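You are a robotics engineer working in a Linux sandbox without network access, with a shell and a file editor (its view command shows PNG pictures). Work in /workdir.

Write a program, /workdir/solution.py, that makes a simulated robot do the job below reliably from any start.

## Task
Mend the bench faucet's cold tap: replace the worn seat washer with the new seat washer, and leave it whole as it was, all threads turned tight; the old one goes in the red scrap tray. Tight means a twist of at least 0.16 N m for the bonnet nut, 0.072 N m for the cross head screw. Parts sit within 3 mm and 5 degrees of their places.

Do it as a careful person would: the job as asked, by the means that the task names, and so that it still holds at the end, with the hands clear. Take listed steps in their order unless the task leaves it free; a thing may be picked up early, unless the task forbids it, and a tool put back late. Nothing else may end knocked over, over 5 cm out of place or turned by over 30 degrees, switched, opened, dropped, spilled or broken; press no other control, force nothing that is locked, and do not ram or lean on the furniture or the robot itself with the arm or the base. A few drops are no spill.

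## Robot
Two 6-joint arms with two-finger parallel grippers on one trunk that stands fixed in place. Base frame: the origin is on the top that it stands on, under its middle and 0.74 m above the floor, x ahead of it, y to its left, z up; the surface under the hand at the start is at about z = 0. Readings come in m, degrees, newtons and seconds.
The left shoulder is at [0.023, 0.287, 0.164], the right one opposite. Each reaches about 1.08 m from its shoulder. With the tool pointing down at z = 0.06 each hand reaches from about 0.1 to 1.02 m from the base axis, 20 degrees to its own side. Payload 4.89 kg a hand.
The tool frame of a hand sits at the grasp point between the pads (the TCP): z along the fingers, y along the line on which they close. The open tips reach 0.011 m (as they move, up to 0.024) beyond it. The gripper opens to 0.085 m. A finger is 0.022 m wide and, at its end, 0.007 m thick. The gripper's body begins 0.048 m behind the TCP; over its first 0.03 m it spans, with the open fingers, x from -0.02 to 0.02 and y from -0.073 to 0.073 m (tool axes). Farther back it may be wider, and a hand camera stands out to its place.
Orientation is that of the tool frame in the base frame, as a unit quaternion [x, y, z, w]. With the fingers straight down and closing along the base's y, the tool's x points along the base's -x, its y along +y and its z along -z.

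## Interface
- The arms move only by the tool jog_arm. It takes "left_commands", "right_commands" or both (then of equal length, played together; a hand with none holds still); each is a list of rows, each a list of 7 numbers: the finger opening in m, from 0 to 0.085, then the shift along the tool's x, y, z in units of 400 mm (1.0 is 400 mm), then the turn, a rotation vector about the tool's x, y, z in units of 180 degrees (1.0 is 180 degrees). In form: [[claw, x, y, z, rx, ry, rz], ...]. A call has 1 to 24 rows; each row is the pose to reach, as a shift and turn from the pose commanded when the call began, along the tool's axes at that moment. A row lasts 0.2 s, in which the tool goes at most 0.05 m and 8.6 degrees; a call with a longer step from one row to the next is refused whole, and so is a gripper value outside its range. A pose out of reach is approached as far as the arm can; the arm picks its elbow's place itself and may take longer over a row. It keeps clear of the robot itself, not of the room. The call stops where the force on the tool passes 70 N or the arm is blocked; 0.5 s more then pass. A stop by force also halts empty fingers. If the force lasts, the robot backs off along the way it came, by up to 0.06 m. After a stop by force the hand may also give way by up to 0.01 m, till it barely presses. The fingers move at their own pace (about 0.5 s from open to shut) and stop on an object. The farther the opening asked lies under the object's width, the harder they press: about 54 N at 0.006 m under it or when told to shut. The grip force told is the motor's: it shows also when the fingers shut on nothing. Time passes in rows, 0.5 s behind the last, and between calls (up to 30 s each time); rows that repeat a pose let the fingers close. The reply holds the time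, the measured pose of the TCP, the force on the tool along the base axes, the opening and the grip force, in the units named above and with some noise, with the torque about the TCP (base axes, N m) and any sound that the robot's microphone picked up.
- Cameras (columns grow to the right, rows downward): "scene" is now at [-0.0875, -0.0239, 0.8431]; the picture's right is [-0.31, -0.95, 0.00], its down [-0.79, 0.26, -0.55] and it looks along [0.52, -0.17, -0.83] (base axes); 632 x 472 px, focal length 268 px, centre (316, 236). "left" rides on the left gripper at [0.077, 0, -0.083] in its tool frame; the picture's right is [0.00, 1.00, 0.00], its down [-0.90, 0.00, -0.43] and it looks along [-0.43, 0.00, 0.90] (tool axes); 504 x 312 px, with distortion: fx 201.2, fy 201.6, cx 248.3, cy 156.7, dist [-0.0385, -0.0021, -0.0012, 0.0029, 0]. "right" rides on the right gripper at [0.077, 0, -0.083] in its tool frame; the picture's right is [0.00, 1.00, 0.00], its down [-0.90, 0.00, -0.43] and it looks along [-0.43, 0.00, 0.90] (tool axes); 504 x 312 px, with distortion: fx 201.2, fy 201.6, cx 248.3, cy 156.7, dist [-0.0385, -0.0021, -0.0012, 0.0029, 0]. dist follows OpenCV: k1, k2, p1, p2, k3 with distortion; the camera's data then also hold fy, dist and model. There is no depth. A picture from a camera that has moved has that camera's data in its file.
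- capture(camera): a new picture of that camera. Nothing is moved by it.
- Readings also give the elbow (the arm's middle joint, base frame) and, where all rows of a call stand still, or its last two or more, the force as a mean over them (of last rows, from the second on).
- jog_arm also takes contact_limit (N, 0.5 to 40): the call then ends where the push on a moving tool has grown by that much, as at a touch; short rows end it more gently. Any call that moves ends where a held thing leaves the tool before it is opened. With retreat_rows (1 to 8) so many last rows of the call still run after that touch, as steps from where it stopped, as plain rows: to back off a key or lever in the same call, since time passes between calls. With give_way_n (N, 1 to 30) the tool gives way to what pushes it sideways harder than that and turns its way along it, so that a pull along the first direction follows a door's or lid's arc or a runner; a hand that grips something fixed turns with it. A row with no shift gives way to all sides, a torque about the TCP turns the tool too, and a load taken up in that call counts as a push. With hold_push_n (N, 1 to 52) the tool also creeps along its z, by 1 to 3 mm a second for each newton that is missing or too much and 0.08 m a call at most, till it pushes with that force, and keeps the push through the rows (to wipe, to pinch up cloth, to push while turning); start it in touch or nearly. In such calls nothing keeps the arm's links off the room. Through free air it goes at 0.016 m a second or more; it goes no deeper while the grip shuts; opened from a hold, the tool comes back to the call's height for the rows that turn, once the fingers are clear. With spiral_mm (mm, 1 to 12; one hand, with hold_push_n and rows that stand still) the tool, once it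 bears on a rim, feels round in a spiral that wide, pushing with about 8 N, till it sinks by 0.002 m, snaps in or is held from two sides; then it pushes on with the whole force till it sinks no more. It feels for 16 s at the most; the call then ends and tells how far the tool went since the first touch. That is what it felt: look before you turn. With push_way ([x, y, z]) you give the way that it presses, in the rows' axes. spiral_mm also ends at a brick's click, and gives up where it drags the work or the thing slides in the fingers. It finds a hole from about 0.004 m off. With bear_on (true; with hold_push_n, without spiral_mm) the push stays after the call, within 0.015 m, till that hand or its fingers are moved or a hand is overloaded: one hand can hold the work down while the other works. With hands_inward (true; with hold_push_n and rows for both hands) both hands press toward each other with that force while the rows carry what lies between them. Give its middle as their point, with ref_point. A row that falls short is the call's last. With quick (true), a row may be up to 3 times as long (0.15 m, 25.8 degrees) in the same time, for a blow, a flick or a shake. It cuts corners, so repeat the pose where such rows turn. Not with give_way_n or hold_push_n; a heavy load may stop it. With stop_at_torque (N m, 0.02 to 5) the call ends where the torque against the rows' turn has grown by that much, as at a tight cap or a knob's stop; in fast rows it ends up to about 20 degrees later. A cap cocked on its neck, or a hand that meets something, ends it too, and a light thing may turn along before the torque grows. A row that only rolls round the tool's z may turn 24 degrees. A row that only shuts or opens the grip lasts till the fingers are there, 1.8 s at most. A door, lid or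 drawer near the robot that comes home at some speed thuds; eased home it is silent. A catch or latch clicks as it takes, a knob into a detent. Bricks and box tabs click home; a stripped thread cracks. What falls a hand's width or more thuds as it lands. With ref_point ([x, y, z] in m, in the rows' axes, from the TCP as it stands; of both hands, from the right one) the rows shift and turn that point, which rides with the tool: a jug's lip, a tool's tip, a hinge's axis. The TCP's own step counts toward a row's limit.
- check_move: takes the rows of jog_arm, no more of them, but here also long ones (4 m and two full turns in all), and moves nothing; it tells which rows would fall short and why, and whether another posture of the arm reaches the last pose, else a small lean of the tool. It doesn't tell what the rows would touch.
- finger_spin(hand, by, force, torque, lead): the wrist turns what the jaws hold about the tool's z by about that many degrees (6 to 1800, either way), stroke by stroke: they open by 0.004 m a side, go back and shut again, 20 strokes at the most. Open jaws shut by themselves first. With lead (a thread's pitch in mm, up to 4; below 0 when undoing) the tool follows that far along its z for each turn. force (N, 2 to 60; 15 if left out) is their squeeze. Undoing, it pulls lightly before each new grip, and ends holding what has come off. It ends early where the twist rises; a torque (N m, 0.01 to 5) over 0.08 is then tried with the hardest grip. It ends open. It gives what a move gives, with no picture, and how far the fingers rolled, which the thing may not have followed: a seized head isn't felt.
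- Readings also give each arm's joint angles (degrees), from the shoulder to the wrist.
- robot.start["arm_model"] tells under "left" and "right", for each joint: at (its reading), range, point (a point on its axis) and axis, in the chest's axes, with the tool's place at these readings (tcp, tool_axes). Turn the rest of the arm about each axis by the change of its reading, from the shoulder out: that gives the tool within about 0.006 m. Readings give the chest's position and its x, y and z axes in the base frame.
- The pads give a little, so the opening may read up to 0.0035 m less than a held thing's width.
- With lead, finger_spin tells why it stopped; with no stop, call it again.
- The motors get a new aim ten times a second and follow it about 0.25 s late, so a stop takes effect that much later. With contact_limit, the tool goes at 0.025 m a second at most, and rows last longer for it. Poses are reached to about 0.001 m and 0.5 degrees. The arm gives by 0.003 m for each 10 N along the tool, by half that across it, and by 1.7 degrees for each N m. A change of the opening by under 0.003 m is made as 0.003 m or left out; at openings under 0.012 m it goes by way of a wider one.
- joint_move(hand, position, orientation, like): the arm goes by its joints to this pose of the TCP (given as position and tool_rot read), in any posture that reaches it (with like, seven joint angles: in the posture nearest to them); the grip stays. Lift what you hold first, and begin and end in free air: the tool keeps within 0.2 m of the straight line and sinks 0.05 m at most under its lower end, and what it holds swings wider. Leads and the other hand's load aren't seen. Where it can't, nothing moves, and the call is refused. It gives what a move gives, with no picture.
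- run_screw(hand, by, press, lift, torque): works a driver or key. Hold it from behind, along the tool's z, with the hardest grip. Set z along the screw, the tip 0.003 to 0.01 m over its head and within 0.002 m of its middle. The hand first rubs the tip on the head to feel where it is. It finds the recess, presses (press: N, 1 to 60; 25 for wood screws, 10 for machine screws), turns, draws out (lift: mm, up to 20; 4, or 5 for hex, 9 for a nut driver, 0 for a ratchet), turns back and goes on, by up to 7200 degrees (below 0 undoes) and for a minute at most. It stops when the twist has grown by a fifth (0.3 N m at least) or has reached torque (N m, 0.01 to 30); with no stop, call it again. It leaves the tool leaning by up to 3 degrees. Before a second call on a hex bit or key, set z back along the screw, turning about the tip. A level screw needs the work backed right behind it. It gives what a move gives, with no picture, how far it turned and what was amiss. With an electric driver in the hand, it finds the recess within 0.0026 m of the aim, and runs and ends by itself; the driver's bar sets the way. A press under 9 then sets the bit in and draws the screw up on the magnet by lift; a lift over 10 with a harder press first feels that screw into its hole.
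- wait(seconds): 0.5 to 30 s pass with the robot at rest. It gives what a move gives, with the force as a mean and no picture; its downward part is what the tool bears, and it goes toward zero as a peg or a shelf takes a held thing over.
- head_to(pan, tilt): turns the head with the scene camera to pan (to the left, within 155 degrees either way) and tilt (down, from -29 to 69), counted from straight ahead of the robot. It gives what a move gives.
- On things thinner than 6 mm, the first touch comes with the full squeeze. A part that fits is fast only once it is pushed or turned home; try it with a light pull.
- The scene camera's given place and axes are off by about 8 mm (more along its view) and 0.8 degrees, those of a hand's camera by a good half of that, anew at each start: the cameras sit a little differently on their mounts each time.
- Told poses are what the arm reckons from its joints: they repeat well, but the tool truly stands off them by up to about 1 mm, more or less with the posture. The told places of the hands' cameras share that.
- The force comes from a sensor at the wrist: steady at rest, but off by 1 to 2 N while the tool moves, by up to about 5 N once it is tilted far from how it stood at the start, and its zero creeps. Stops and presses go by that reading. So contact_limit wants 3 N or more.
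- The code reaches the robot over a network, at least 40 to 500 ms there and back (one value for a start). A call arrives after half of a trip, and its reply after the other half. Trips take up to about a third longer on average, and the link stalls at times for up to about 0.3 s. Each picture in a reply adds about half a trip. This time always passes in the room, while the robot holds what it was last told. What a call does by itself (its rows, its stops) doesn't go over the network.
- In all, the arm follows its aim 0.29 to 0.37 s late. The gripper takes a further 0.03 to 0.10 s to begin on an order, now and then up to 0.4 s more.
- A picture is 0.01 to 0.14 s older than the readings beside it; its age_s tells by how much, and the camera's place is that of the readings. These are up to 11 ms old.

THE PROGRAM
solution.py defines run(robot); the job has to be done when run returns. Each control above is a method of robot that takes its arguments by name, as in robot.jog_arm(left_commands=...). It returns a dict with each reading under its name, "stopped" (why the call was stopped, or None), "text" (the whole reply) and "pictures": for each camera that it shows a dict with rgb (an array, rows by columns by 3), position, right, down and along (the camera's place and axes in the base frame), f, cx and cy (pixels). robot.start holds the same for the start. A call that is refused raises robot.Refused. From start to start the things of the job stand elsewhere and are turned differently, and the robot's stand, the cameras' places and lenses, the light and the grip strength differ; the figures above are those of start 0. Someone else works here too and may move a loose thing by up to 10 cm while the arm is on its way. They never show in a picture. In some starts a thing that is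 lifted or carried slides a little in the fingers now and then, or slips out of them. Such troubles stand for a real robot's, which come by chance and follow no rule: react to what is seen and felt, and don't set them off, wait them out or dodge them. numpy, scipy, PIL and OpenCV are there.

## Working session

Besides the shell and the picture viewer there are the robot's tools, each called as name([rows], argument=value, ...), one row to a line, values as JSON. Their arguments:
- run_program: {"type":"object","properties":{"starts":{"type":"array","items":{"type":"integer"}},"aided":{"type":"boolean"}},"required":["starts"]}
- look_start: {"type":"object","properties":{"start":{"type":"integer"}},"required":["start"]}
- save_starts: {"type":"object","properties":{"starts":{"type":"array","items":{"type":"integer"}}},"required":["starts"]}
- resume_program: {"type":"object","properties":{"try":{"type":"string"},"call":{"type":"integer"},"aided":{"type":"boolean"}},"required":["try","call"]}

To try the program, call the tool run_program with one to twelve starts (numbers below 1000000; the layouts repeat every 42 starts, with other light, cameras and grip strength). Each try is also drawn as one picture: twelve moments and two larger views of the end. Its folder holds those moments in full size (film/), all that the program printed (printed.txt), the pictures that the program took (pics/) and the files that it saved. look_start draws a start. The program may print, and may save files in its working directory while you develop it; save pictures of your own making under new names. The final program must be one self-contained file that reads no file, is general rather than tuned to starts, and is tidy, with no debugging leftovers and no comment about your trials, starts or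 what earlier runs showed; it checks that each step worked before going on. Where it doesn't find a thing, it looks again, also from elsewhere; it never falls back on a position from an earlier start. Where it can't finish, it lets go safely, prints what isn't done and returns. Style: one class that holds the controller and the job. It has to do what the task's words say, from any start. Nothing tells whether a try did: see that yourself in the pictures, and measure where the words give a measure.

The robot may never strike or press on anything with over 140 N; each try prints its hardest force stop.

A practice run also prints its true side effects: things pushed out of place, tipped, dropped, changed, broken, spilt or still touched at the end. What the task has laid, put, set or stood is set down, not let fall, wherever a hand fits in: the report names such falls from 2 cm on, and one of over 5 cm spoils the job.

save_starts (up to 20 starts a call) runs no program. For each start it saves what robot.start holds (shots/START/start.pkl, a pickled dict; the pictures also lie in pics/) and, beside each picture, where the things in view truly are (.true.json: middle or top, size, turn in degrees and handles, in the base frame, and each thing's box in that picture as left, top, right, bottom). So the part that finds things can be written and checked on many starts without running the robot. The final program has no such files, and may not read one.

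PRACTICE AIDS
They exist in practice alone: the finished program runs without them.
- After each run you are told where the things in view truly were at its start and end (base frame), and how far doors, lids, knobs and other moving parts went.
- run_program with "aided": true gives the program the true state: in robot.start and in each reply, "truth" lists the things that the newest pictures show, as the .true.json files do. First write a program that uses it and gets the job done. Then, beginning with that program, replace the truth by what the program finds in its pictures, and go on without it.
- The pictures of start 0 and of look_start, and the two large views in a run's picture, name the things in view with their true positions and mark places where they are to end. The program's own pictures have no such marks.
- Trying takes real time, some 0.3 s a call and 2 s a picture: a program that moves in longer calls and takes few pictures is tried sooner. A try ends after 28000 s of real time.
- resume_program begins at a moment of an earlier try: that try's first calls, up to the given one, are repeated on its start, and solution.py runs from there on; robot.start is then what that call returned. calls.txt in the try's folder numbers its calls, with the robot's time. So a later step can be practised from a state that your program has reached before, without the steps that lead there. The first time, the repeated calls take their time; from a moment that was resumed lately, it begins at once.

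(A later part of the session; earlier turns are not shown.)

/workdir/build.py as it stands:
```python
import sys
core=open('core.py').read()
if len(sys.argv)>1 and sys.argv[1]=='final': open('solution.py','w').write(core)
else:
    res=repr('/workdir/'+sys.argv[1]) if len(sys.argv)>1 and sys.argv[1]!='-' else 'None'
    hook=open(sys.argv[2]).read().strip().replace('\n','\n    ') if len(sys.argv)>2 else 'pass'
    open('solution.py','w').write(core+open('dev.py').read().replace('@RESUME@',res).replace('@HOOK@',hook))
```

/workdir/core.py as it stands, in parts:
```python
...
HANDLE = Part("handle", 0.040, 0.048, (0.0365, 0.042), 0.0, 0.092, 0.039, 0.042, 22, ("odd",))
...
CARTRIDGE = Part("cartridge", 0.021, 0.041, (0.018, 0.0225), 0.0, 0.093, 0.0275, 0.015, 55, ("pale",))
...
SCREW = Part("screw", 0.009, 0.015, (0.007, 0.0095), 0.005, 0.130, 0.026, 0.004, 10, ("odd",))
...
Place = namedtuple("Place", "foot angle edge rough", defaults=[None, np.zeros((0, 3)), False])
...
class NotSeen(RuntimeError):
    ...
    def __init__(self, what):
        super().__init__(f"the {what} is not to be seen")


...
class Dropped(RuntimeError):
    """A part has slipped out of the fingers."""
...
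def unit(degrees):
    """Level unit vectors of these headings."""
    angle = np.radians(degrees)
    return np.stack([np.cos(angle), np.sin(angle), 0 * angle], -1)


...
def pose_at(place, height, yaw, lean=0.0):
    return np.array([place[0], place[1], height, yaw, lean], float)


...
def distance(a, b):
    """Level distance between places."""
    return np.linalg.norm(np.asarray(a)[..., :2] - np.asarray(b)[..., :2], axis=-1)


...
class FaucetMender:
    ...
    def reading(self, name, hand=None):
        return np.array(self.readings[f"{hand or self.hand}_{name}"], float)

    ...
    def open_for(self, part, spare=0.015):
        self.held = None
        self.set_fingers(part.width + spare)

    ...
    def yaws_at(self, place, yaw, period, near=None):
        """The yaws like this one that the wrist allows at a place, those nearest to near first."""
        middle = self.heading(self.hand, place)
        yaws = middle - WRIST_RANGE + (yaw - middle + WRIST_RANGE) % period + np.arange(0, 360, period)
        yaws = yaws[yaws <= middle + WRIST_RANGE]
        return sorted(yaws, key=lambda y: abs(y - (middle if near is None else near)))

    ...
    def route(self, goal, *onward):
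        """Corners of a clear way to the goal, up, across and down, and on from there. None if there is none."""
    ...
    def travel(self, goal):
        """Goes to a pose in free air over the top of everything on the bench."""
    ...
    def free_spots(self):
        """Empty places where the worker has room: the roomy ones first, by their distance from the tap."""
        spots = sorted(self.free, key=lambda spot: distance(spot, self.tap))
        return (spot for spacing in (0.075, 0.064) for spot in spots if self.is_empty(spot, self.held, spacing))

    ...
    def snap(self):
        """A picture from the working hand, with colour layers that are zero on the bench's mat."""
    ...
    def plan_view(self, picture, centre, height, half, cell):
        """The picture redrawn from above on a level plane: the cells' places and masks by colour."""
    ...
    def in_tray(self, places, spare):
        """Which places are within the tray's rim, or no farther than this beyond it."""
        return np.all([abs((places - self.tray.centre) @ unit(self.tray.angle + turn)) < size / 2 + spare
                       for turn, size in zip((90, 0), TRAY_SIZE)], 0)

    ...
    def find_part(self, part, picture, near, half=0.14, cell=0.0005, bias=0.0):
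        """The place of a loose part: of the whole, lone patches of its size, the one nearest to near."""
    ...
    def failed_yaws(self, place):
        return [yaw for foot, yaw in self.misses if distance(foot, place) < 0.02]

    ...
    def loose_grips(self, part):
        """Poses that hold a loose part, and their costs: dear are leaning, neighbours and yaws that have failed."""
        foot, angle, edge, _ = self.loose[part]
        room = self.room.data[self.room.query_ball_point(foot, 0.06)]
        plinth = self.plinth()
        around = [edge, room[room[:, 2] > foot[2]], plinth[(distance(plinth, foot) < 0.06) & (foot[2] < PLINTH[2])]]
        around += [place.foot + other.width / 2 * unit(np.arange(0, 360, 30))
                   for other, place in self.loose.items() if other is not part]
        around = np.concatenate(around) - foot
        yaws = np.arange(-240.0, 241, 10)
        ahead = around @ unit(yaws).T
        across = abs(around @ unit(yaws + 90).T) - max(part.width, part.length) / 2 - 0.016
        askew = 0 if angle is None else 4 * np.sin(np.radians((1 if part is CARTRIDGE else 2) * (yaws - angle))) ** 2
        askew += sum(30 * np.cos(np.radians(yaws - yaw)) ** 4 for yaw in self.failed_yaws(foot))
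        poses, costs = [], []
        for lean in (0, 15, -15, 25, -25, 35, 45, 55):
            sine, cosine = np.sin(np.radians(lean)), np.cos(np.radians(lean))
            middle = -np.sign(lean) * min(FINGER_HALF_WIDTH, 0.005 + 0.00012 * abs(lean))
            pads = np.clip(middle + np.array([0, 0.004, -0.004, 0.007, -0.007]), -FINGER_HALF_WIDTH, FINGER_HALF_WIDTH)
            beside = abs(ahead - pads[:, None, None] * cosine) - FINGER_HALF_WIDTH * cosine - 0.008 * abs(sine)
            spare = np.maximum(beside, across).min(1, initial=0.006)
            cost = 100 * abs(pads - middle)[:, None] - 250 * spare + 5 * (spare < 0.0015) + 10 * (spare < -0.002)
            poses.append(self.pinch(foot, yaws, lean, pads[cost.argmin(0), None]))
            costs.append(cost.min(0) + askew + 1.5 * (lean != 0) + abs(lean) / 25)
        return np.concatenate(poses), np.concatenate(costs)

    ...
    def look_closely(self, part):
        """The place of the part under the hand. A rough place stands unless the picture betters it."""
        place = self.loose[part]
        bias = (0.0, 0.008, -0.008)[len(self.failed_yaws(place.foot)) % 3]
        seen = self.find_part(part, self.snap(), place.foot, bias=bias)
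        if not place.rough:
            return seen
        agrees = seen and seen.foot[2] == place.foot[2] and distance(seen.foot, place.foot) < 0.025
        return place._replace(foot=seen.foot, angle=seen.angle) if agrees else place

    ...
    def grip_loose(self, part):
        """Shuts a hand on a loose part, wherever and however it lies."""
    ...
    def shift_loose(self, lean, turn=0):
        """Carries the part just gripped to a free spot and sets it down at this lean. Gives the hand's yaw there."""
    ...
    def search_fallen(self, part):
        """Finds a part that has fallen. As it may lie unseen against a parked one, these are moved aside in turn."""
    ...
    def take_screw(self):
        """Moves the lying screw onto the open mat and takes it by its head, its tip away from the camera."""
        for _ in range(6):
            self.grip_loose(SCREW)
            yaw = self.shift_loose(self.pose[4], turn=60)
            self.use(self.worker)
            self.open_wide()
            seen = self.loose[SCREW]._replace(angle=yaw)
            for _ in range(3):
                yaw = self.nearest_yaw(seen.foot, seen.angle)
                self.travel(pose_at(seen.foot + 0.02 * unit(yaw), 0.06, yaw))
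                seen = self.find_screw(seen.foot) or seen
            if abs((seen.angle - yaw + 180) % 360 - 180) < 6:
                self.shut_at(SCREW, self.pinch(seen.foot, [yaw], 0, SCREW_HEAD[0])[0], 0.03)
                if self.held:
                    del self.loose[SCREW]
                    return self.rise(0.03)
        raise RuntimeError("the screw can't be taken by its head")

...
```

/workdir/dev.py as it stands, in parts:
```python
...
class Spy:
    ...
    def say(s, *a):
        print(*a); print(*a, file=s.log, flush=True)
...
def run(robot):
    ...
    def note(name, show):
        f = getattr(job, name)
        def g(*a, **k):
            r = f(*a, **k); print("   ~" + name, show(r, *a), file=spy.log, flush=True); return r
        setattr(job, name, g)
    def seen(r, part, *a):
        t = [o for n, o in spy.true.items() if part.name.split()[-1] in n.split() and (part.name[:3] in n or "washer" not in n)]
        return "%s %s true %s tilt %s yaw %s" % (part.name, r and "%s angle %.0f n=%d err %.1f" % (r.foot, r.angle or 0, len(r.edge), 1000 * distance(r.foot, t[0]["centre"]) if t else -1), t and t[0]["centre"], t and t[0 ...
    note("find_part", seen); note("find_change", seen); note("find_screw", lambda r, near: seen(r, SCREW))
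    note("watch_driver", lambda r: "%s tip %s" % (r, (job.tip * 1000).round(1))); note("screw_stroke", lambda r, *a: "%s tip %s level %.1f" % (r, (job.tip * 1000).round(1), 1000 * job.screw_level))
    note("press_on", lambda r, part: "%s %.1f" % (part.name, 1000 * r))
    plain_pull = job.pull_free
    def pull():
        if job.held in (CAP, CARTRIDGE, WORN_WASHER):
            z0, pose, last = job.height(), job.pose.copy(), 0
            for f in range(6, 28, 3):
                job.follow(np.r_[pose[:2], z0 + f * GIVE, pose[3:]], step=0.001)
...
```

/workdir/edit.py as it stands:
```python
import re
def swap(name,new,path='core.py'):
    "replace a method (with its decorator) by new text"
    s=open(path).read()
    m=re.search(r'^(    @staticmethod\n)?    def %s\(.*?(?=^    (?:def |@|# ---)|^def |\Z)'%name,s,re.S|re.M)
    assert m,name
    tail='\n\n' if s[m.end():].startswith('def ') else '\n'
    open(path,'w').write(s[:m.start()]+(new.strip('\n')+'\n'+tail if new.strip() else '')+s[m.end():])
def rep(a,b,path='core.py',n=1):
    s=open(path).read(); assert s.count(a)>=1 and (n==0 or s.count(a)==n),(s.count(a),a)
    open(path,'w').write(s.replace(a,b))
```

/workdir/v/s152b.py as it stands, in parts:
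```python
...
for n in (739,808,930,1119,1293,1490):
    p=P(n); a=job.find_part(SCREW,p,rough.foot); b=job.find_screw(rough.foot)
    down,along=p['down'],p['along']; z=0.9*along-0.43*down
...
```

View /workdir/v/a.png

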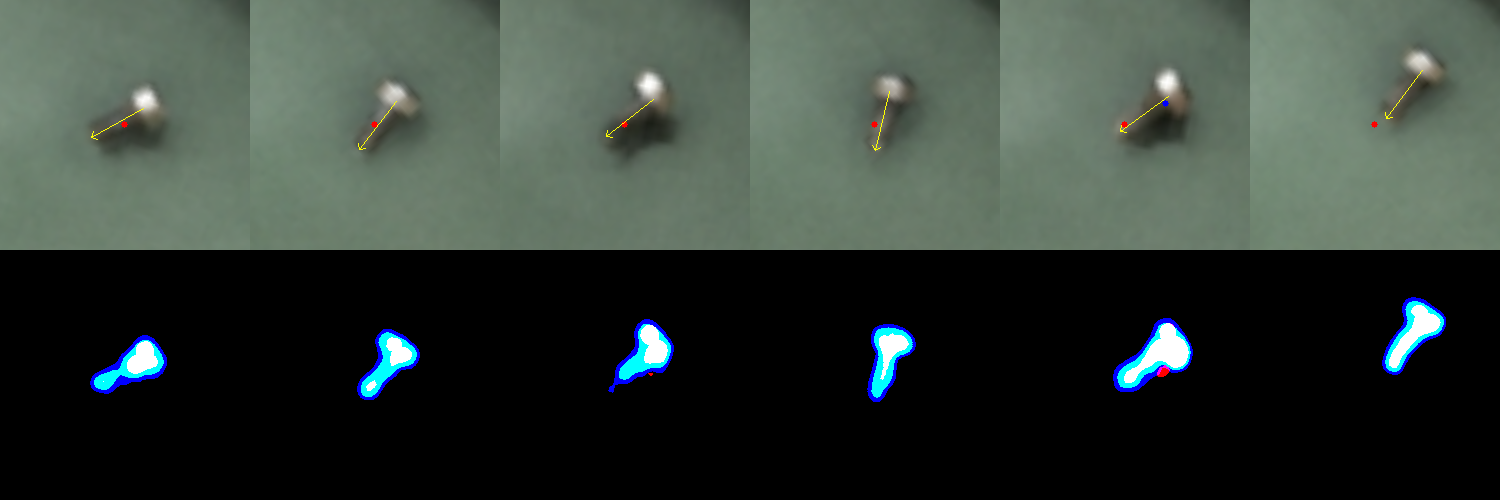

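```bash
cd /workdir && cat > /tmp/e.py <<'E'
import sys; sys.path.insert(0,'/workdir')
from edit import *
swap('find_screw','''
    def find_screw(self, picture, near):
        """The head of the screw if it lies on the open mat, and the heading from there to its tip."""
        view = self.plan_view(picture, near, SCREW.sight, 0.025, 0.0002)
        steel = view["warm"] > np.median(view["warm"]) + 0.12
        thickness = 2 * view["cell"] * ndimage.distance_transform_edt(steel)
        head = view["places"].reshape(-1, 3)[thickness.argmax()]
        shank = view["places"][steel & (abs(distance(view["places"], head) - 0.01) < 0.0035)] - head
        lone = view["mat"].mean() > 0.5 and thickness.max() < 1.4 * SCREW.width and distance(head, near) < 0.024
        if lone and len(shank) > 100:
            return Place(head * [1, 1, 0], np.degrees(np.arctan2(*shank.mean(0)[1::-1])))
        return None
''')
rep('''seen = self.find_screw(seen.foot) or seen''','''seen = self.find_screw(self.snap(), seen.foot) or seen''')
rep('''        place = self.loose[part]
        bias = (0.0, 0.008, -0.008)[len(self.failed_yaws(place.foot)) % 3]
        seen = self.find_part(part, self.snap(), place.foot, bias=bias)
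''','''        place, picture = self.loose[part], self.snap()
        bias = (0.0, 0.008, -0.008)[len(self.failed_yaws(place.foot)) % 3]
        head = part is SCREW and self.find_screw(picture, place.foot)
        seen = head or self.find_part(part, picture, place.foot, bias=bias)
''')
rep('''        askew = 0 if angle is None else 4 * np.sin(np.radians((1 if part is CARTRIDGE else 2) * (yaws - angle))) ** 2
''','''        ways = 1 if part in (CARTRIDGE, SCREW) else 2
        askew = 0 if angle is None else 4 * np.sin(np.radians(ways * (yaws - angle))) ** 2
''')
rep('''f"the {what} is not to be seen"''','''f"the {what} is not to be found"''')
rep('lambda r, near: seen(r, SCREW)','lambda r, *a: seen(r, SCREW)','dev.py')
E
python /tmp/e.py; awk 'length>120' core.py; sed -i 's/job.find_screw(rough.foot)/job.find_screw(p,rough.foot)/' v/s152b.py; python -W ignore v/s152b.py
cat > hook_screw.py <<'E'
rng = np.random.default_rng(int(1e4 * abs(robot.start["left_position"][0] + robot.start["right_position"][1])))
plain_park = job.park
def park():
    if job.held is not HANDLE or job.dropped: return plain_park()
    spot = next(job.free_spots())
    job.travel(pose_at(spot, 0.2, job.yaws_at(spot, job.pose[3], 15, near=job.pose[3])[0]))
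    job.travel(job.pose + [0, 0, 0, 0, 30]) if job.route(job.pose + [0, 0, 0, 0, 30]) else None
    job.open_for(HANDLE); spy.say("   practice drop"); raise Dropped(HANDLE)
job.park = park
def drill():
    job.search_fallen(SCREW)
    plain_spots = job.passing_spots
    for k in range(7):
        n = spy.n; count = [0]
        job.grip_loose(SCREW)
        job.shift_loose(job.pose[4]); job.grip_loose(SCREW)
        base = job.base[job.hand] * [1, 1, 0]
        spots = [base + rng.uniform(0.1, 0.17) * unit(rng.uniform(-75, 75)) for _ in range(60)]
        job.passing_spots = lambda: (s for s in spots if job.room.query(s)[0] > 0.06 and distance(s, job.driver) > 0.27 and not job.in_tray(s, 0.05))
        job.shift_loose(45)
        job.passing_spots = plain_spots
        job.loose[SCREW] = Place(job.loose[SCREW].foot + 0.005 * unit(rng.uniform(0, 360)), rough=True); job.passed = np.full(3, np.inf)
        at = job.loose[SCREW].foot
        plain_shut = job.shut_at
        def shut(*a): count[0] += 1; return plain_shut(*a)
        job.shut_at = shut; job.grip_loose(SCREW); job.shut_at = plain_shut
        spy.say("   drill", k, at.round(3), "from base %.3f" % distance(at, base), job.hand, "lean %.0f" % job.pose[4], "tries", count[0], "gap", job.reading("finger_gap"))
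        job.shift_loose(job.pose[4])
    job.take_screw(); spy.say("   taken by head", job.reading("finger_gap")); plain_park()
job.drill = drill
job.todo[5:] = [("drill", "drill", ())]
del job.todo[1]
E
python build.py - hook_screw.py
```

```text
[ 0.151 -0.486  0.   ]
739 lean 45 yaw -20 None (array([ 0.148, -0.482,  0.   ]), np.float64(-61.52705479428118))
808 lean 35 yaw -50 None (array([ 0.147, -0.482,  0.   ]), np.float64(-38.40363672504398))
930 lean 55 yaw -10 None (array([ 0.146, -0.48 ,  0.   ]), np.float64(-52.60465394175367))
1119 lean 35 yaw -50 None (array([ 0.145, -0.483,  0.   ]), np.float64(-14.17323367162033))
1293 lean 55 yaw -10 (array([ 0.147, -0.478,  0.   ]), 135.0) (array([ 0.146, -0.477,  0.   ]), np.float64(-54.38487808373546))
1490 lean 35 yaw -50 None (array([ 0.141, -0.477,  0.   ]), np.float64(-37.639961483029026))
```

run_program(starts=[152,137,150,153], aided=true)

```text
start 152: the program ran to its end; ended at 684 s after 425 calls; force stops 0; side effects: none; picture: runs/094_start152/film.png
truly, at the start (base frame, m): bench faucet middle [0.232, -0.098, 0.077], turned -110.0 degrees; fluted cold handle middle [0.241, -0.156, 0.116], turned -110.0 degrees; blue button cap middle [0.241, -0.156, 0.144], turned -110.0 degrees; scrap top [0.275, -0.349, 0.004], turned -108.0 degrees; faucet leaflet middle [0.565, -0.17, 0.133], turned -92.0 degrees; red scrap tray middle [0.275, -0.349, 0.011], turned -108.0 degrees; red shop towel middle [0.273, -0.674, 0.018], its own corners [[0.229, -0.665, 0.001], [0.193, -0.732, 0.015], [0.312, -0.822, 0.003], [0.291, -0.547, 0.001]], 33% lying open; short cross screwdriver middle [0.344, 0.201, 0.086], turned -96.0 degrees
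truly, at the end (base frame, m): 
   practice drop
Looking for the handle, which has slipped out of the fingers.
Stopped: the screw is not to be found. Not done: drill.

start 137: the program ran to its end; ended at 658 s after 467 calls; force stops 0; side effects: none; picture: runs/094_start137/film.png
truly, at the start (base frame, m): bench faucet middle [0.205, -0.166, 0.077], turned -78.0 degrees; fluted cold handle middle [0.244, -0.21, 0.116], turned -78.0 degrees; blue button cap middle [0.244, -0.21, 0.144], turned -78.0 degrees; scrap top [0.244, -0.456, 0.004], turned -108.0 degrees; short cross screwdriver middle [0.324, 0.135, 0.086], turned -90.0 degrees; faucet leaflet middle [0.515, -0.215, 0.133], turned -90.0 degrees; faucet parts board middle [0.263, 0.154, 0.03], turned -90.0 degrees
truly, at the end (base frame, m): bench faucet middle [0.205, -0.166, 0.077], turned -78.0 degrees; new seat washer middle [0.415, -0.557, 0.006], turned 112.0 degrees; fluted cold handle middle [0.36, -0.528, 0.024], turned -69.0 degrees; blue button cap middle [0.34, -0.34, 0.007], turned -78.0 degrees; bonnet nut middle [0.244, -0.21, 0.099], turned -78.0 degrees; cross head screw middle [0.319, -0.435, 0.004], turned -148.0 degrees; scrap top [0.244, -0.456, 0.004], turned -108.0 degrees; red scrap tray middle [0.244, -0.456, 0.011], turned -108.0 degrees; red shop towel middle [0.223, -0.724, 0.018], its own corners [[0.179, -0.715, 0.001], [0.144, -0.782, 0.015], [0.262, -0.872, 0.003], [0.241, -0.597, 0.001]], 33% lying open; faucet leaflet middle [0.515, -0.215, 0.133], turned -90.0 degrees
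   practice drop
Looking for the handle, which has slipped out of the fingers.
   drill 0 [ 0.141 -0.285  0.   ] from base 0.157 right lean 45 tries 1 gap 0.0112
   !! 460 stopped in row 20 (right hand): the arm was blocked; the commanded pose is now the measured one
Stopped: the right arm was stopped: stopped in row 20 (right hand): the arm was blocked; the commanded pose is now the measured one. Not done: drill.
   !! 462 stopped in row 4 (right hand): the arm was blocked; the commanded pose is now the measured one
   !! 467 stopped in row 4 (right hand): the arm was blocked (hand on something outside); the commanded pose is now the measured one

start 150: the program ran to its end; ended at 578 s after 402 calls; force stops 0; side effects: none; picture: runs/094_start150/film.png
truly, at the start (base frame, m): bench faucet middle [0.305, -0.181, 0.077], turned -81.0 degrees; new seat washer middle [0.195, 0.074, 0.007], turned -12.0 degrees; fluted cold handle middle [0.342, -0.226, 0.116], turned -81.0 degrees; blue button cap middle [0.342, -0.226, 0.144], turned -81.0 degrees; scrap top [0.304, -0.472, 0.004], turned -96.0 degrees; short cross screwdriver middle [0.394, 0.147, 0.086], turned -101.0 degrees; faucet leaflet middle [0.625, -0.16, 0.133], turned -90.0 degrees; faucet parts board middle [0.338, 0.178, 0.03], turned -101.0 degrees; red scrap tray middle [0.304, -0.472, 0.011], turned -96.0 degrees; red shop towel middle [0.323, -0.724, 0.018], its own corners [[0.279, -0.715, 0.001], [0.244, -0.782, 0.015], [0.362, -0.872, 0.003], [0.341, -0.597, 0.001]], 33% lying open
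truly, at the end (base frame, m): bench faucet middle [0.305, -0.181, 0.077], turned -81.0 degrees; new seat washer middle [0.195, 0.074, 0.007], turned -12.0 degrees; fluted cold handle middle [0.459, -0.437, 0.024], turned -53.0 degrees; blue button cap middle [0.33, -0.335, 0.007], turned -79.0 degrees; cold stem cartridge middle [0.342, -0.226, 0.114], turned -81.0 degrees; bonnet nut middle [0.342, -0.226, 0.099], turned -81.0 degrees; short cross screwdriver middle [0.395, 0.147, 0.086], turned -100.0 degrees; faucet parts board middle [0.338, 0.177, 0.03], turned -101.0 degrees
   practice drop
Looking for the handle, which has slipped out of the fingers.
Stopped: the screw is not to be found. Not done: drill.

start 153: the program ran to its end; ended at 1204 s after 744 calls; force stops 0; side effects: none; picture: runs/094_start153/film.png
truly, at the start (base frame, m): bench faucet middle [0.243, -0.137, 0.077], turned -104.0 degrees; fluted cold handle middle [0.259, -0.193, 0.116], turned -104.0 degrees; blue button cap middle [0.259, -0.193, 0.144], turned -104.0 degrees; scrap top [0.299, -0.386, 0.004], turned -63.0 degrees; short cross screwdriver middle [0.366, 0.13, 0.086], turned -89.0 degrees; faucet leaflet middle [0.578, -0.2, 0.133], turned -89.0 degrees; red shop towel middle [0.273, -0.674, 0.018], its own corners [[0.229, -0.665, 0.001], [0.193, -0.732, 0.015], [0.311, -0.823, 0.003], [0.291, -0.547, 0.001]], 33% lying open; faucet parts board middle [0.304, 0.148, 0.03], turned -89.0 degrees; red scrap tray middle [0.299, -0.386, 0.011], turned -63.0 degrees
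truly, at the end (base frame, m): bench faucet middle [0.243, -0.137, 0.077], turned -104.0 degrees; new seat washer middle [0.163, 0.088, 0.015], turned -89.0 degrees; fluted cold handle middle [0.119, -0.155, 0.024], turned -38.0 degrees; blue button cap middle [0.391, -0.209, 0.007], turned -104.0 degrees; bonnet nut middle [0.259, -0.193, 0.099], turned -104.0 degrees; cross head screw middle [0.18, -0.468, 0.004], turned -90.0 degrees; scrap top [0.293, -0.382, 0.004], turned -62.0 degrees; red scrap tray middle [0.293, -0.382, 0.011], turned -62.0 degrees; red shop towel middle [0.273, -0.674, 0.018], its own corners [[0.229, -0.665, 0.001], [0.193, -0.732, 0.015], [0.311, -0.823, 0.003], [0.291, -0.547, 0.001]], 33% lying open; faucet leaflet middle [0.578, -0.2, 0.133], turned -89.0 degrees
   practice drop
Looking for the handle, which has slipped out of the fingers.
   drill 0 [ 0.185 -0.464  0.   ] from base 0.132 right lean 35 tries 1 gap 0.0089
   drill 1 [ 0.166 -0.486  0.   ] from base 0.125 right lean 35 tries 2 gap 0.0097
   !! 740 stopped in row 3 (right hand): the held thing left the tool; the commanded pose is now the measured one
Stopped: the right arm was stopped: stopped in row 3 (right hand): the held thing left the tool; the commanded pose is now the measured one. Not done: drill.
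```

```bash
cd /workdir && python build.py final && cmp core.py solution.py; grep -h -A7 "open_for<leave_driver" runs/094_start152/x_log.txt | cut -c1-170
```

```text
172  309.4 r   343.3   199.9  128.9   82.8  -0.0 F   0.3  -0.1   0.3 Tz -0.01 g 40.8  0N set_fingers<open_for<leave_driver<return_driver<undo_screw<t  
173  310.9 r   343.3   200.0  122.7   82.8  -0.0 F  -0.4  -0.1   0.3 Tz -0.01 g 40.8  0N feel<leave_driver<return_driver<undo_screw<take_off_handle  
174  312.4 r   343.1   199.7  143.6   82.8  -0.0 F   0.0  -0.4  -0.5 Tz -0.02 g 40.8  0N move<leave_driver<return_driver<undo_screw<take_off_handle  
175 capture snap<find_grip_ends<leave_driver<return_driver<undo_screw<ta
176  314.7 r   343.0   199.7  198.5   82.8  -0.0 F   0.0  -0.1  -0.2 Tz -0.02 g 40.8  0N move<rise<leave_driver<return_driver<undo_screw<take_off_han  
178  316.3 r   343.1   199.7  209.7   82.8  -0.1 F   0.1  -0.1  -0.5 Tz -0.02 g 40.8  0N move<travel<hover_over_tap<grip_at_tap<take_off_handle  
179  319.4 r   240.8  -155.6  209.3   69.6   0.0 F   0.2   0.3   0.4 Tz -0.02 g 40.8  0N move<travel<hover_over_tap<grip_at_tap<take_off_handle  
180  321.3 r   240.9  -155.5  209.4   69.6   0.0 F   0.2   0.3   0.2 Tz -0.01 g 54.8  0N set_fingers<open_for<grip_at_tap<take_off_handle  
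```

```bash
cd /workdir && grep -v "check: short" runs/094_start137/x_log.txt | tail -42 | cut -c1-190; echo; grep -v "check: short" runs/094_start153/x_log.txt | tail -62 | cut -c1-190; grep -h "find_part screw" runs/094_start15[02]/x_log.txt | cut -c1-100 | uniq
```

```text
417  584.1 r   429.7  -570.0   85.7   40.2   0.0 F   0.1  -0.4  -0.2 Tz  0.00 g 85.1  0N move<travel<look_from<grip_loose<drill  
418 capture snap<look_closely<grip_loose<drill
   ~find_screw screw [ 0.4304 -0.5684  0.    ] angle -144 n=0 err 173.8 true [0.319, -0.435, 0.004] tilt 77 yaw -148.0
420  586.6 r   429.8  -570.0   85.6   40.2   0.0 F   0.3  -0.7   0.3 Tz  0.00 g 30.1  0N set_fingers<open_for<shut_at<grip_loose<drill  
421  587.9 r   431.0  -568.7   81.3   40.2   0.0 F   0.2  -0.5  -0.1 Tz  0.00 g 30.1  0N feel<shut_at<grip_loose<drill  
422  589.0 r   431.0  -568.7   81.4   40.2   0.0 F   0.1  -0.8   0.1 Tz  0.00 g 30.1  0N move<settle<shut_at<grip_loose<drill  
423  590.2 r   430.1  -567.9   81.3   40.2   0.0 F   0.2  -0.5  -0.1 Tz  0.00 g 30.1  0N move<settle<shut_at<grip_loose<drill  
424  593.9 r   430.4  -568.3   25.8   39.7  -0.0 F   0.3  -0.4   0.4 Tz  0.00 g 30.1  0N feel<shut_at<grip_loose<drill  
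425  595.7 r   430.4  -568.3   25.8   39.7  -0.0 F   0.4  -0.6   0.3 Tz  0.00 g 11.5 42N set_fingers<close_on<shut_at<grip_loose<drill  
426  597.4 r   430.5  -568.2   43.8   39.7  -0.0 F   0.4  -0.5  -0.7 Tz -0.02 g 11.5 43N move<shift_loose<drill  
436  600.5 r   430.1  -567.7  211.2   39.7  -0.0 F   0.4  -0.5  -0.7 Tz -0.02 g 11.5 43N move<travel<set_down<shift_loose<drill  
437  604.1 r   128.2  -277.5  210.4  129.4  45.1 F   1.7  -3.6   2.3 Tz  0.14 g 11.5 43N move<travel<set_down<shift_loose<drill  
438  606.1 r   128.1  -276.8   46.1  129.6  44.9 F   1.8  -3.1   2.3 Tz  0.10 g 11.5 43N move<travel<set_down<shift_loose<drill  
439  609.3 r   128.0  -277.0   25.1  129.6  44.9 F   1.6  -2.9   3.7 Tz  0.12 g 11.5 44N feel<set_down<shift_loose<drill  STOP
440  611.0 r   128.0  -277.0   25.1  129.6  44.9 F   1.3  -3.0   3.1 Tz  0.12 g 24.1  0N set_fingers<open_for<set_down<shift_loose<drill  
441  612.8 r   128.2  -276.2   75.1  129.5  45.0 F   1.5  -3.2   2.2 Tz  0.12 g 24.1  0N move<set_down<shift_loose<drill  
442  613.9 r   128.1  -276.3   75.0  129.5  45.0 F   1.7  -3.2   1.8 Tz  0.10 g 24.1  0N move<rise<shift_loose<drill  
445  615.7 r   105.8  -249.5  110.3  129.7  44.9 F   2.1  -3.4   1.7 Tz  0.08 g 85.1  0N move<travel<look_from<grip_loose<drill  
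446  617.2 r   105.7  -249.2  209.6  129.7  44.9 F   1.2  -3.2   1.8 Tz  0.13 g 85.1  0N move<travel<look_from<grip_loose<drill  
447  618.4 r   107.3  -244.9  209.7  130.3  45.0 F   1.3  -3.7   2.1 Tz  0.17 g 85.1  0N move<travel<look_from<grip_loose<drill  
448  620.1 r   106.5  -246.0   69.2  130.0  45.1 F   1.9  -2.7   2.7 Tz  0.07 g 85.1  0N move<travel<look_from<grip_loose<drill  
449 capture snap<look_closely<grip_loose<drill
   ~find_screw screw [ 0.1429 -0.2905  0.    ] angle -80 n=0 err 227.8 true [0.319, -0.435, 0.004] tilt 77 yaw -148.0
451  622.6 r   106.6  -246.1   69.2  130.0  45.0 F   1.7  -2.7   2.7 Tz  0.09 g 30.4  0N set_fingers<open_for<shut_at<shut<grip_loose<drill  
452  624.2 r   111.4  -253.6   65.9  130.0  45.0 F   1.3  -2.8   2.6 Tz  0.12 g 30.4  0N feel<shut_at<shut<grip_loose<drill  
453  625.4 r   111.3  -253.6   65.9  130.0  45.0 F   1.5  -2.6   2.8 Tz  0.08 g 30.4  0N move<settle<shut_at<shut<grip_loose<drill  
454  629.1 r   136.5  -283.2   26.4  130.0  45.0 F   1.6  -2.2   2.5 Tz  0.06 g 30.4  0N feel<shut_at<shut<grip_loose<drill  
455  630.8 r   136.5  -283.2   26.4  130.0  45.0 F   1.3  -2.3   2.4 Tz  0.09 g 11.2 44N set_fingers<close_on<shut_at<shut<grip_loose<drill  
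   drill 0 [ 0.141 -0.285  0.   ] from base 0.157 right lean 45 tries 1 gap 0.0112
456  632.6 r   131.3  -277.9   40.8  130.0  45.0 F   1.6  -3.1   2.0 Tz  0.11 g 11.2 44N move<shift_loose<drill  
459  634.8 r   132.0  -277.8  210.7  130.0  45.0 F   1.8  -2.6   1.8 Tz  0.06 g 11.2 44N move<travel<set_down<shift_loose<drill  
460  639.4 r   425.1  -560.5  213.0  -13.5  44.9 F  -1.1   1.9  -1.2 Tz  0.08 g 11.2 43N move<travel<set_down<shift_loose<drill  STOP
   !! 460 stopped in row 20 (right hand): the arm was blocked; the commanded pose is now the measured one
461  641.1 r   424.3  -560.6  216.4  -13.5  45.0 F  -0.6   1.7  -1.3 Tz  0.06 g 11.2 44N pull_free<let_go_safely  
462  642.4 r   425.2  -560.6  211.4  -13.5  44.7 F  -1.0   2.1  -0.8 Tz  0.11 g 11.2 44N feel<pull_free<let_go_safely  STOP
   !! 462 stopped in row 4 (right hand): the arm was blocked; the commanded pose is now the measured one
463  646.7 r   425.5  -560.3  139.2  -13.5  44.5 F  -1.1   2.2  -0.2 Tz  0.12 g 11.2 44N feel<let_go_safely  
464  651.1 r   425.5  -560.6   67.9  -13.5  44.5 F  -1.4   1.8  -0.3 Tz  0.08 g 11.2 43N feel<let_go_safely  
465  654.2 r   426.0  -560.3   26.3  -13.5  44.5 F  -1.2   1.9   0.0 Tz  0.10 g 11.2 44N feel<let_go_safely  STOP
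466  656.0 r   426.0  -560.3   26.3  -13.5  44.5 F  -1.1   1.7  -0.4 Tz  0.08 g 23.1  0N set_fingers<let_go_safely  
467  658.0 r   411.9  -558.4   29.4  -13.6  45.3 F  -0.8   2.1  -1.2 Tz  0.11 g 23.1  0N feel<let_go_safely  STOP
   !! 467 stopped in row 4 (right hand): the arm was blocked (hand on something outside); the commanded pose is now the measured one

654 capture snap<look_closely<grip_loose<drill
   ~find_screw screw [ 0.3702 -0.2993  0.    ] angle 92 n=0 err 3.4 true [0.371, -0.296, 0.004] tilt 77 yaw -33.0
657 1086.9 r   370.4  -298.2   86.4  100.0   0.2 F   0.3  -0.3   0.4 Tz  0.04 g 85.3  0N roll<turn_to<travel<look_from<grip_loose<drill  
658 1088.3 r   370.0  -299.3   86.2  100.0   0.2 F  -0.1  -0.1   0.1 Tz  0.04 g 85.3  0N move<travel<look_from<grip_loose<drill  
659 capture snap<look_closely<grip_loose<drill
   ~find_screw screw [ 0.3708 -0.2987  0.    ] angle 101 n=0 err 2.8 true [0.371, -0.296, 0.004] tilt 77 yaw -33.0
661 1091.5 r   370.1  -299.3   86.2  100.0   0.1 F   0.3  -0.8  -0.2 Tz  0.04 g 30.0  0N set_fingers<open_for<shut_at<grip_loose<drill  
662 1093.1 r   370.6  -298.7   80.7  100.1   0.1 F   0.3  -0.6   0.3 Tz  0.04 g 30.0  0N feel<shut_at<grip_loose<drill  
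663 1094.5 r   370.7  -298.8   80.8  100.0   0.1 F   0.3  -0.6   0.2 Tz  0.03 g 30.0  0N move<settle<shut_at<grip_loose<drill  
664 1098.5 r   370.9  -298.7   26.3  100.1   0.1 F   0.6  -0.2   0.1 Tz  0.03 g 30.0  0N feel<shut_at<grip_loose<drill  
665 1100.5 r   370.9  -298.7   26.3  100.0   0.1 F   0.4  -0.2   0.0 Tz  0.03 g  8.9 38N set_fingers<close_on<shut_at<grip_loose<drill  
666 1102.5 r   370.5  -298.7   44.2  100.0   0.0 F   0.2  -1.0  -0.3 Tz  0.01 g  8.9 38N move<shift_loose<drill  
   ~held 666 cross head screw [-3.6 -1.1 22.2] tilt 77 
668 1104.3 r   370.0  -299.6   52.3  100.0   0.0 F   0.6  -0.5  -0.8 Tz  0.01 g  8.9 38N move<travel<set_down<shift_loose<drill  
669 1108.4 r   370.6  -299.7   26.0  100.0   0.1 F   0.1  -0.4   0.4 Tz  0.03 g  8.9 39N feel<set_down<shift_loose<drill  STOP
670 1110.3 r   370.6  -299.8   26.0  100.0   0.0 F   0.1  -0.5   0.0 Tz  0.03 g 24.0  0N set_fingers<open_for<set_down<shift_loose<drill  
671 1112.3 r   370.7  -300.2   75.9  100.0   0.0 F   0.2  -0.4  -0.3 Tz  0.00 g 24.0  0N move<set_down<shift_loose<drill  
672 1113.9 r   370.8  -300.2   75.9  100.0   0.0 F   0.2  -0.4  -0.2 Tz  0.00 g 24.0  0N move<rise<shift_loose<drill  
674 1115.8 r   369.4  -300.4   86.3  100.0   0.1 F   0.5  -0.4  -0.7 Tz  0.01 g 85.3  0N move<travel<look_from<grip_loose<drill  
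675 capture snap<look_closely<grip_loose<drill
   ~find_screw screw [ 0.3704 -0.3     0.    ] angle 104 n=0 err 4.0 true [0.37, -0.296, 0.004] tilt 77 yaw -31.0
677 1119.2 r   369.4  -300.4   86.2  100.0   0.1 F   0.4  -0.4  -0.7 Tz  0.01 g 29.7  0N set_fingers<open_for<shut_at<grip_loose<drill  
678 1120.8 r   369.6  -300.1   81.5  100.0   0.1 F   0.0  -0.8   0.4 Tz  0.02 g 29.7  0N feel<shut_at<grip_loose<drill  
679 1122.2 r   369.6  -300.1   81.5  100.0   0.1 F  -0.1  -0.8   0.2 Tz  0.02 g 29.7  0N move<settle<shut_at<grip_loose<drill  
680 1123.6 r   370.7  -300.1   81.4  100.0   0.1 F   0.2  -0.5  -0.1 Tz  0.03 g 29.7  0N move<settle<shut_at<grip_loose<drill  
681 1127.7 r   370.7  -299.9   26.1  100.0   0.1 F   0.2  -0.1   0.2 Tz  0.03 g 29.7  0N feel<shut_at<grip_loose<drill  
682 1129.7 r   370.6  -299.9   26.0  100.1  -0.4 F  -0.1  -0.7   0.9 Tz  0.04 g  8.9 40N set_fingers<close_on<shut_at<grip_loose<drill  
683 1131.6 r   370.5  -300.1   43.9  100.1  -0.4 F   0.8  -0.6  -0.6 Tz  0.01 g  8.9 40N move<shift_loose<drill  
   ~held 683 cross head screw [-4.  -0.1 21.9] tilt 77 
686 1134.6 r   370.5  -300.3  210.9  100.1  -0.4 F   0.4  -0.1  -0.7 Tz -0.01 g  8.9 39N move<travel<set_down<shift_loose<drill  
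687 1137.8 r   191.2  -456.2  210.9   40.1  44.8 F  -1.1   0.8  -1.5 Tz  0.15 g  8.9 39N move<travel<set_down<shift_loose<drill  
   ~held 687 cross head screw [-3.8 -0.2 22.9] tilt 32 (SLID)
688 1140.0 r   190.7  -456.6   45.5   40.1  44.8 F  -1.4   0.5  -1.1 Tz  0.17 g  8.9 39N move<travel<set_down<shift_loose<drill  
689 1143.3 r   191.2  -456.8   25.6   40.1  44.8 F  -1.8   0.7  -0.5 Tz  0.21 g  8.9 39N feel<set_down<shift_loose<drill  STOP
690 1145.3 r   191.2  -456.8   25.5   40.2  45.2 F  -1.7   0.6  -1.0 Tz  0.20 g 24.0  0N set_fingers<open_for<set_down<shift_loose<drill  
691 1147.3 r   191.0  -456.7   75.6   40.0  44.9 F  -1.8   0.6  -2.0 Tz  0.18 g 24.0  0N move<set_down<shift_loose<drill  
692 1148.8 r   191.0  -456.7   75.5   40.0  44.9 F  -1.9   0.6  -2.0 Tz  0.19 g 24.0  0N move<rise<shift_loose<drill  
695 1151.2 r   218.2  -432.9  110.9   40.1  45.1 F  -2.0   0.6  -1.7 Tz  0.20 g 85.3  0N move<travel<look_from<grip_loose<drill  
696 1153.0 r   217.9  -434.4  209.2   40.2  44.9 F  -1.4   0.3  -1.8 Tz  0.14 g 85.3  0N move<travel<look_from<grip_loose<drill  
697 1154.4 r   223.8  -428.9  209.2   40.2  45.1 F  -1.6   0.6  -1.4 Tz  0.18 g 85.3  0N move<travel<look_from<grip_loose<drill  
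698 1156.4 r   223.3  -429.3   69.6   39.9  44.9 F  -1.0   0.6  -0.9 Tz  0.16 g 85.3  0N move<travel<look_from<grip_loose<drill  
699 capture snap<look_closely<grip_loose<drill
   ~find_screw screw [ 0.1804 -0.4752  0.    ] angle 57 n=0 err 5.0 true [0.183, -0.471, 0.004] tilt 77 yaw 148.0
727 1167.5 r   250.9  -407.2  104.7   39.9  44.9 F  -1.5   0.3  -1.6 Tz  0.15 g 85.3  0N move<travel<look_from<grip_loose<drill  
728 1169.3 r   250.2  -406.4  209.5   39.9  44.9 F  -1.5   0.6  -2.1 Tz  0.17 g 85.3  0N move<travel<look_from<grip_loose<drill  
729 1171.1 r   229.3  -457.1  209.2   19.9  45.3 F  -1.6   1.6  -1.3 Tz  0.26 g 85.3  0N move<travel<look_from<grip_loose<drill  
730 1173.2 r   229.6  -457.4   69.0   19.9  44.9 F  -1.8   1.3  -0.3 Tz  0.23 g 85.3  0N move<travel<look_from<grip_loose<drill  
731 capture snap<look_closely<grip_loose<drill
   ~find_screw screw [ 0.1802 -0.4754  0.    ] angle 55 n=0 err 5.2 true [0.183, -0.471, 0.004] tilt 77 yaw 148.0
733 1176.3 r   229.6  -457.4   69.0   20.0  44.9 F  -1.6   1.2  -0.2 Tz  0.21 g 30.5  0N set_fingers<open_for<shut_at<shut<grip_loose<drill  
734 1177.9 r   226.7  -459.0   65.6   19.9  44.9 F  -1.5   1.3  -0.6 Tz  0.22 g 30.5  0N feel<shut_at<shut<grip_loose<drill  
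735 1179.3 r   226.8  -459.0   65.6   20.0  44.9 F  -1.5   1.2  -0.8 Tz  0.22 g 30.5  0N move<settle<shut_at<shut<grip_loose<drill  
736 1180.8 r   226.8  -459.0   65.6   20.0  44.9 F  -1.7   1.3  -0.8 Tz  0.23 g 30.5  0N move<settle<shut_at<shut<grip_loose<drill  
737 1182.2 r   226.8  -459.0   65.6   20.0  44.9 F  -1.6   1.2  -0.8 Tz  0.21 g 30.5  0N move<settle<shut_at<shut<grip_loose<drill  
738 1183.6 r   225.9  -458.4   65.7   20.0  44.9 F  -1.5   0.6  -0.4 Tz  0.15 g 30.5  0N move<settle<shut_at<shut<grip_loose<drill  
739 1187.5 r   189.7  -471.7   27.2   19.9  44.9 F  -1.5   1.2  -0.5 Tz  0.19 g 30.5  0N feel<shut_at<shut<grip_loose<drill  
740 1189.5 r   192.3  -472.3   29.9   20.0  45.1 F  -1.6   1.0   1.3 Tz  0.18 g  5.9  0N set_fingers<close_on<shut_at<shut<grip_loose<drill  STOP
   !! 740 stopped in row 3 (right hand): the held thing left the tool; the commanded pose is now the measured one
741 1191.5 r   192.4  -472.2   29.9   20.0  45.1 F  -1.9   0.9  -0.6 Tz  0.20 g 18.1  0N set_fingers<let_go_safely  
742 1195.7 r   233.5  -457.2   73.4   20.0  45.1 F  -2.1   1.2  -1.7 Tz  0.20 g 18.1  0N feel<let_go_safely  
743 1199.9 r   275.4  -441.8  117.9   20.0  45.1 F  -2.4   1.2  -1.3 Tz  0.22 g 18.1  0N feel<let_go_safely  
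744 1203.9 r   311.3  -428.3  156.4   20.0  45.1 F  -2.1   1.1  -1.5 Tz  0.21 g 18.1  0N feel<let_go_safely  
   ~find_part screw None true [0.37, -0.313, 0.004] tilt 77 yaw 141.0
   ~find_part screw [ 0.4526 -0.2472  0.    ] angle 135 n=0 err 2.2 true [0.452, -0.245, 0.004] tilt
   ~find_part screw None true [0.452, -0.245, 0.004] tilt 77 yaw -32.0
```

View /workdir/runs/094_start137/film.png

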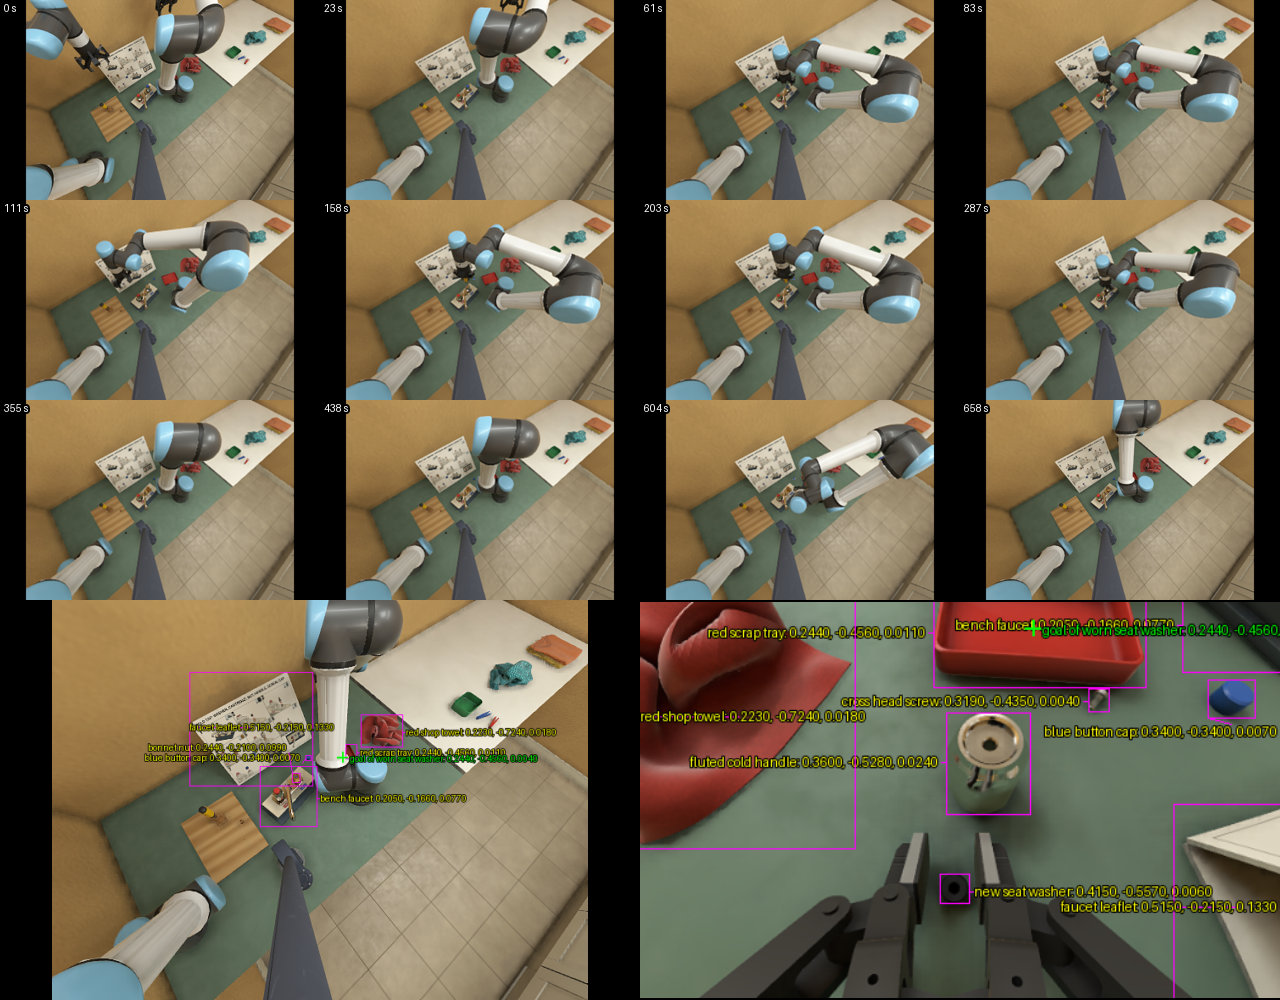

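```bash
cd /workdir && grep -n "~find\|==\|~moved" runs/094_start137/x_log.txt | cut -c1-170 | head -50; for s in 150 152; do grep -n "~find_change\|==\|~moved.*screw\|~find_screw" runs/094_start$s/x_log.txt | cut -c1-170 | tail -12; done
```

```text
10:   ~find_part new washer [0.0808 0.1327 0.    ] angle 0 n=888 err 5.5 true [0.086, 0.131, 0.006] tilt 0 yaw 158.0
11:== call 11 t 14 done: survey the bench worker right tap-true [-3.6  0.7]
49:== call 50 t 76 done: find the cold tap's axis worker right tap-true [ 0.3 -0.2]
69:== call 69 t 106 done: take off the cap 
208:   ~moved 190 fluted cold handle [0.351, -0.517, 0.187] -> [0.356, -0.48, 0.02] yaw -78.0 27.0 tilt 90
210:== call 190 t 308 done: undo the screw and take off the handle tip [  2.1   0.2 107.4]
231:   ~find_change handle [ 0.3599 -0.473   0.    ] angle 0 n=0 err 8.0 true [0.356, -0.48, 0.02] tilt 90 yaw 27.0
235:   ~moved 216 cross head screw [0.244, -0.21, 0.138] -> [0.319, -0.435, 0.004] yaw -152.0 -148.0 tilt 77
236:   ~find_part handle [ 0.3587 -0.4907  0.    ] angle 119 n=0 err 11.1 true [0.356, -0.48, 0.02] tilt 90 yaw 27.0
241:   ~find_part handle [ 0.3498 -0.4872  0.    ] angle 117 n=0 err 9.5 true [0.356, -0.48, 0.02] tilt 90 yaw 27.0
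271:   ~moved 254 fluted cold handle [0.35, -0.51, 0.03] -> [0.36, -0.528, 0.024] yaw -68.0 -70.0 tilt 0
279:   ~find_part handle [ 0.3594 -0.5287  0.    ] angle 128 n=0 err 0.9 true [0.36, -0.528, 0.024] tilt 0 yaw -70.0
284:   ~find_part handle [ 0.3601 -0.529   0.    ] angle 110 n=0 err 1.0 true [0.36, -0.528, 0.024] tilt 0 yaw -70.0
300:== call 286 t 441 done: pick up the handle, which has slipped out 
321:   ~find_part screw [0.0895 0.128  0.    ] angle 45 n=0 err 608.0 true [0.319, -0.435, 0.004] tilt 77 yaw -148.0
331:   ~find_screw screw None true [0.319, -0.435, 0.004] tilt 77 yaw -148.0
332:   ~find_part screw None true [0.319, -0.435, 0.004] tilt 77 yaw -148.0
353:   ~find_part screw None true [0.319, -0.435, 0.004] tilt 77 yaw -148.0
356:   ~find_part screw None true [0.319, -0.435, 0.004] tilt 77 yaw -148.0
359:   ~find_part screw None true [0.319, -0.435, 0.004] tilt 77 yaw -148.0
362:   ~find_part screw None true [0.319, -0.435, 0.004] tilt 77 yaw -148.0
365:   ~find_part screw None true [0.319, -0.435, 0.004] tilt 77 yaw -148.0
370:   ~find_part screw None true [0.319, -0.435, 0.004] tilt 77 yaw -148.0
373:   ~find_part screw None true [0.319, -0.435, 0.004] tilt 77 yaw -148.0
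376:   ~find_part screw None true [0.319, -0.435, 0.004] tilt 77 yaw -148.0
379:   ~find_part screw None true [0.319, -0.435, 0.004] tilt 77 yaw -148.0
382:   ~find_part screw [0.0875 0.1298 0.    ] angle 135 n=0 err 610.4 true [0.319, -0.435, 0.004] tilt 77 yaw -148.0
386:   ~find_screw screw [0.0895 0.1328 0.    ] angle -124 n=0 err 612.4 true [0.319, -0.435, 0.004] tilt 77 yaw -148.0
409:   ~find_screw screw [ 0.4298 -0.5706  0.    ] angle 41 n=0 err 175.1 true [0.319, -0.435, 0.004] tilt 77 yaw -148.0
413:   ~find_screw screw [ 0.4304 -0.5684  0.    ] angle -144 n=0 err 173.8 true [0.319, -0.435, 0.004] tilt 77 yaw -148.0
440:   ~find_screw screw [ 0.1429 -0.2905  0.    ] angle -80 n=0 err 227.8 true [0.319, -0.435, 0.004] tilt 77 yaw -148.0
9:== call 7 t 11 done: survey the bench worker right tap-true [0.9 1.9]
47:== call 45 t 74 done: find the cold tap's axis worker right tap-true [ 0.5 -0.8]
66:== call 63 t 103 done: take off the cap 
208:== call 182 t 304 done: undo the screw and take off the handle tip [  1.5   0.2 107.6]
215:   ~moved 189 cross head screw [0.342, -0.226, 0.138] -> [0.369, -0.314, 0.004] yaw -171.0 144.0 tilt 77
230:   ~find_change handle [ 0.4495 -0.4189  0.    ] angle 0 n=0 err 6.6 true [0.447, -0.425, 0.02] tilt 90 yaw -171.0
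299:== call 276 t 439 done: pick up the handle, which has slipped out 
317:   ~find_change screw [ 0.3678 -0.314   0.    ] angle 0 n=1320 err 1.2 true [0.369, -0.314, 0.004] tilt 77 yaw 144.0
321:   ~find_screw screw [ 0.365  -0.3156  0.    ] angle 7 n=0 err 4.3 true [0.369, -0.314, 0.004] tilt 77 yaw 144.0
348:   ~find_change screw [ 0.4879 -0.4108  0.    ] angle 0 n=0 err 153.2 true [0.37, -0.313, 0.004] tilt 77 yaw 141.0
352:   ~find_screw screw None true [0.37, -0.313, 0.004] tilt 77 yaw 141.0
9:== call 7 t 12 done: survey the bench worker right tap-true [-3.9  3.9]
54:== call 52 t 91 done: find the cold tap's axis worker right tap-true [-0.2  0.1]
73:== call 70 t 123 done: take off the cap 
220:== call 196 t 349 done: undo the screw and take off the handle tip [  0.5   0.3 112.7]
230:   ~moved 206 cross head screw [0.241, -0.156, 0.138] -> [0.452, -0.245, 0.004] yaw 145.0 -32.0 tilt 77
248:   ~find_change handle [ 0.4133 -0.2955  0.    ] angle 0 n=0 err 5.0 true [0.411, -0.3, 0.02] tilt 90 yaw 160.0
330:== call 313 t 539 done: pick up the handle, which has slipped out 
355:   ~find_change screw [ 0.4531 -0.2458  0.    ] angle 0 n=0 err 1.3 true [0.452, -0.245, 0.004] tilt 77 yaw -32.0
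360:   ~find_screw screw None true [0.452, -0.245, 0.004] tilt 77 yaw -32.0
```

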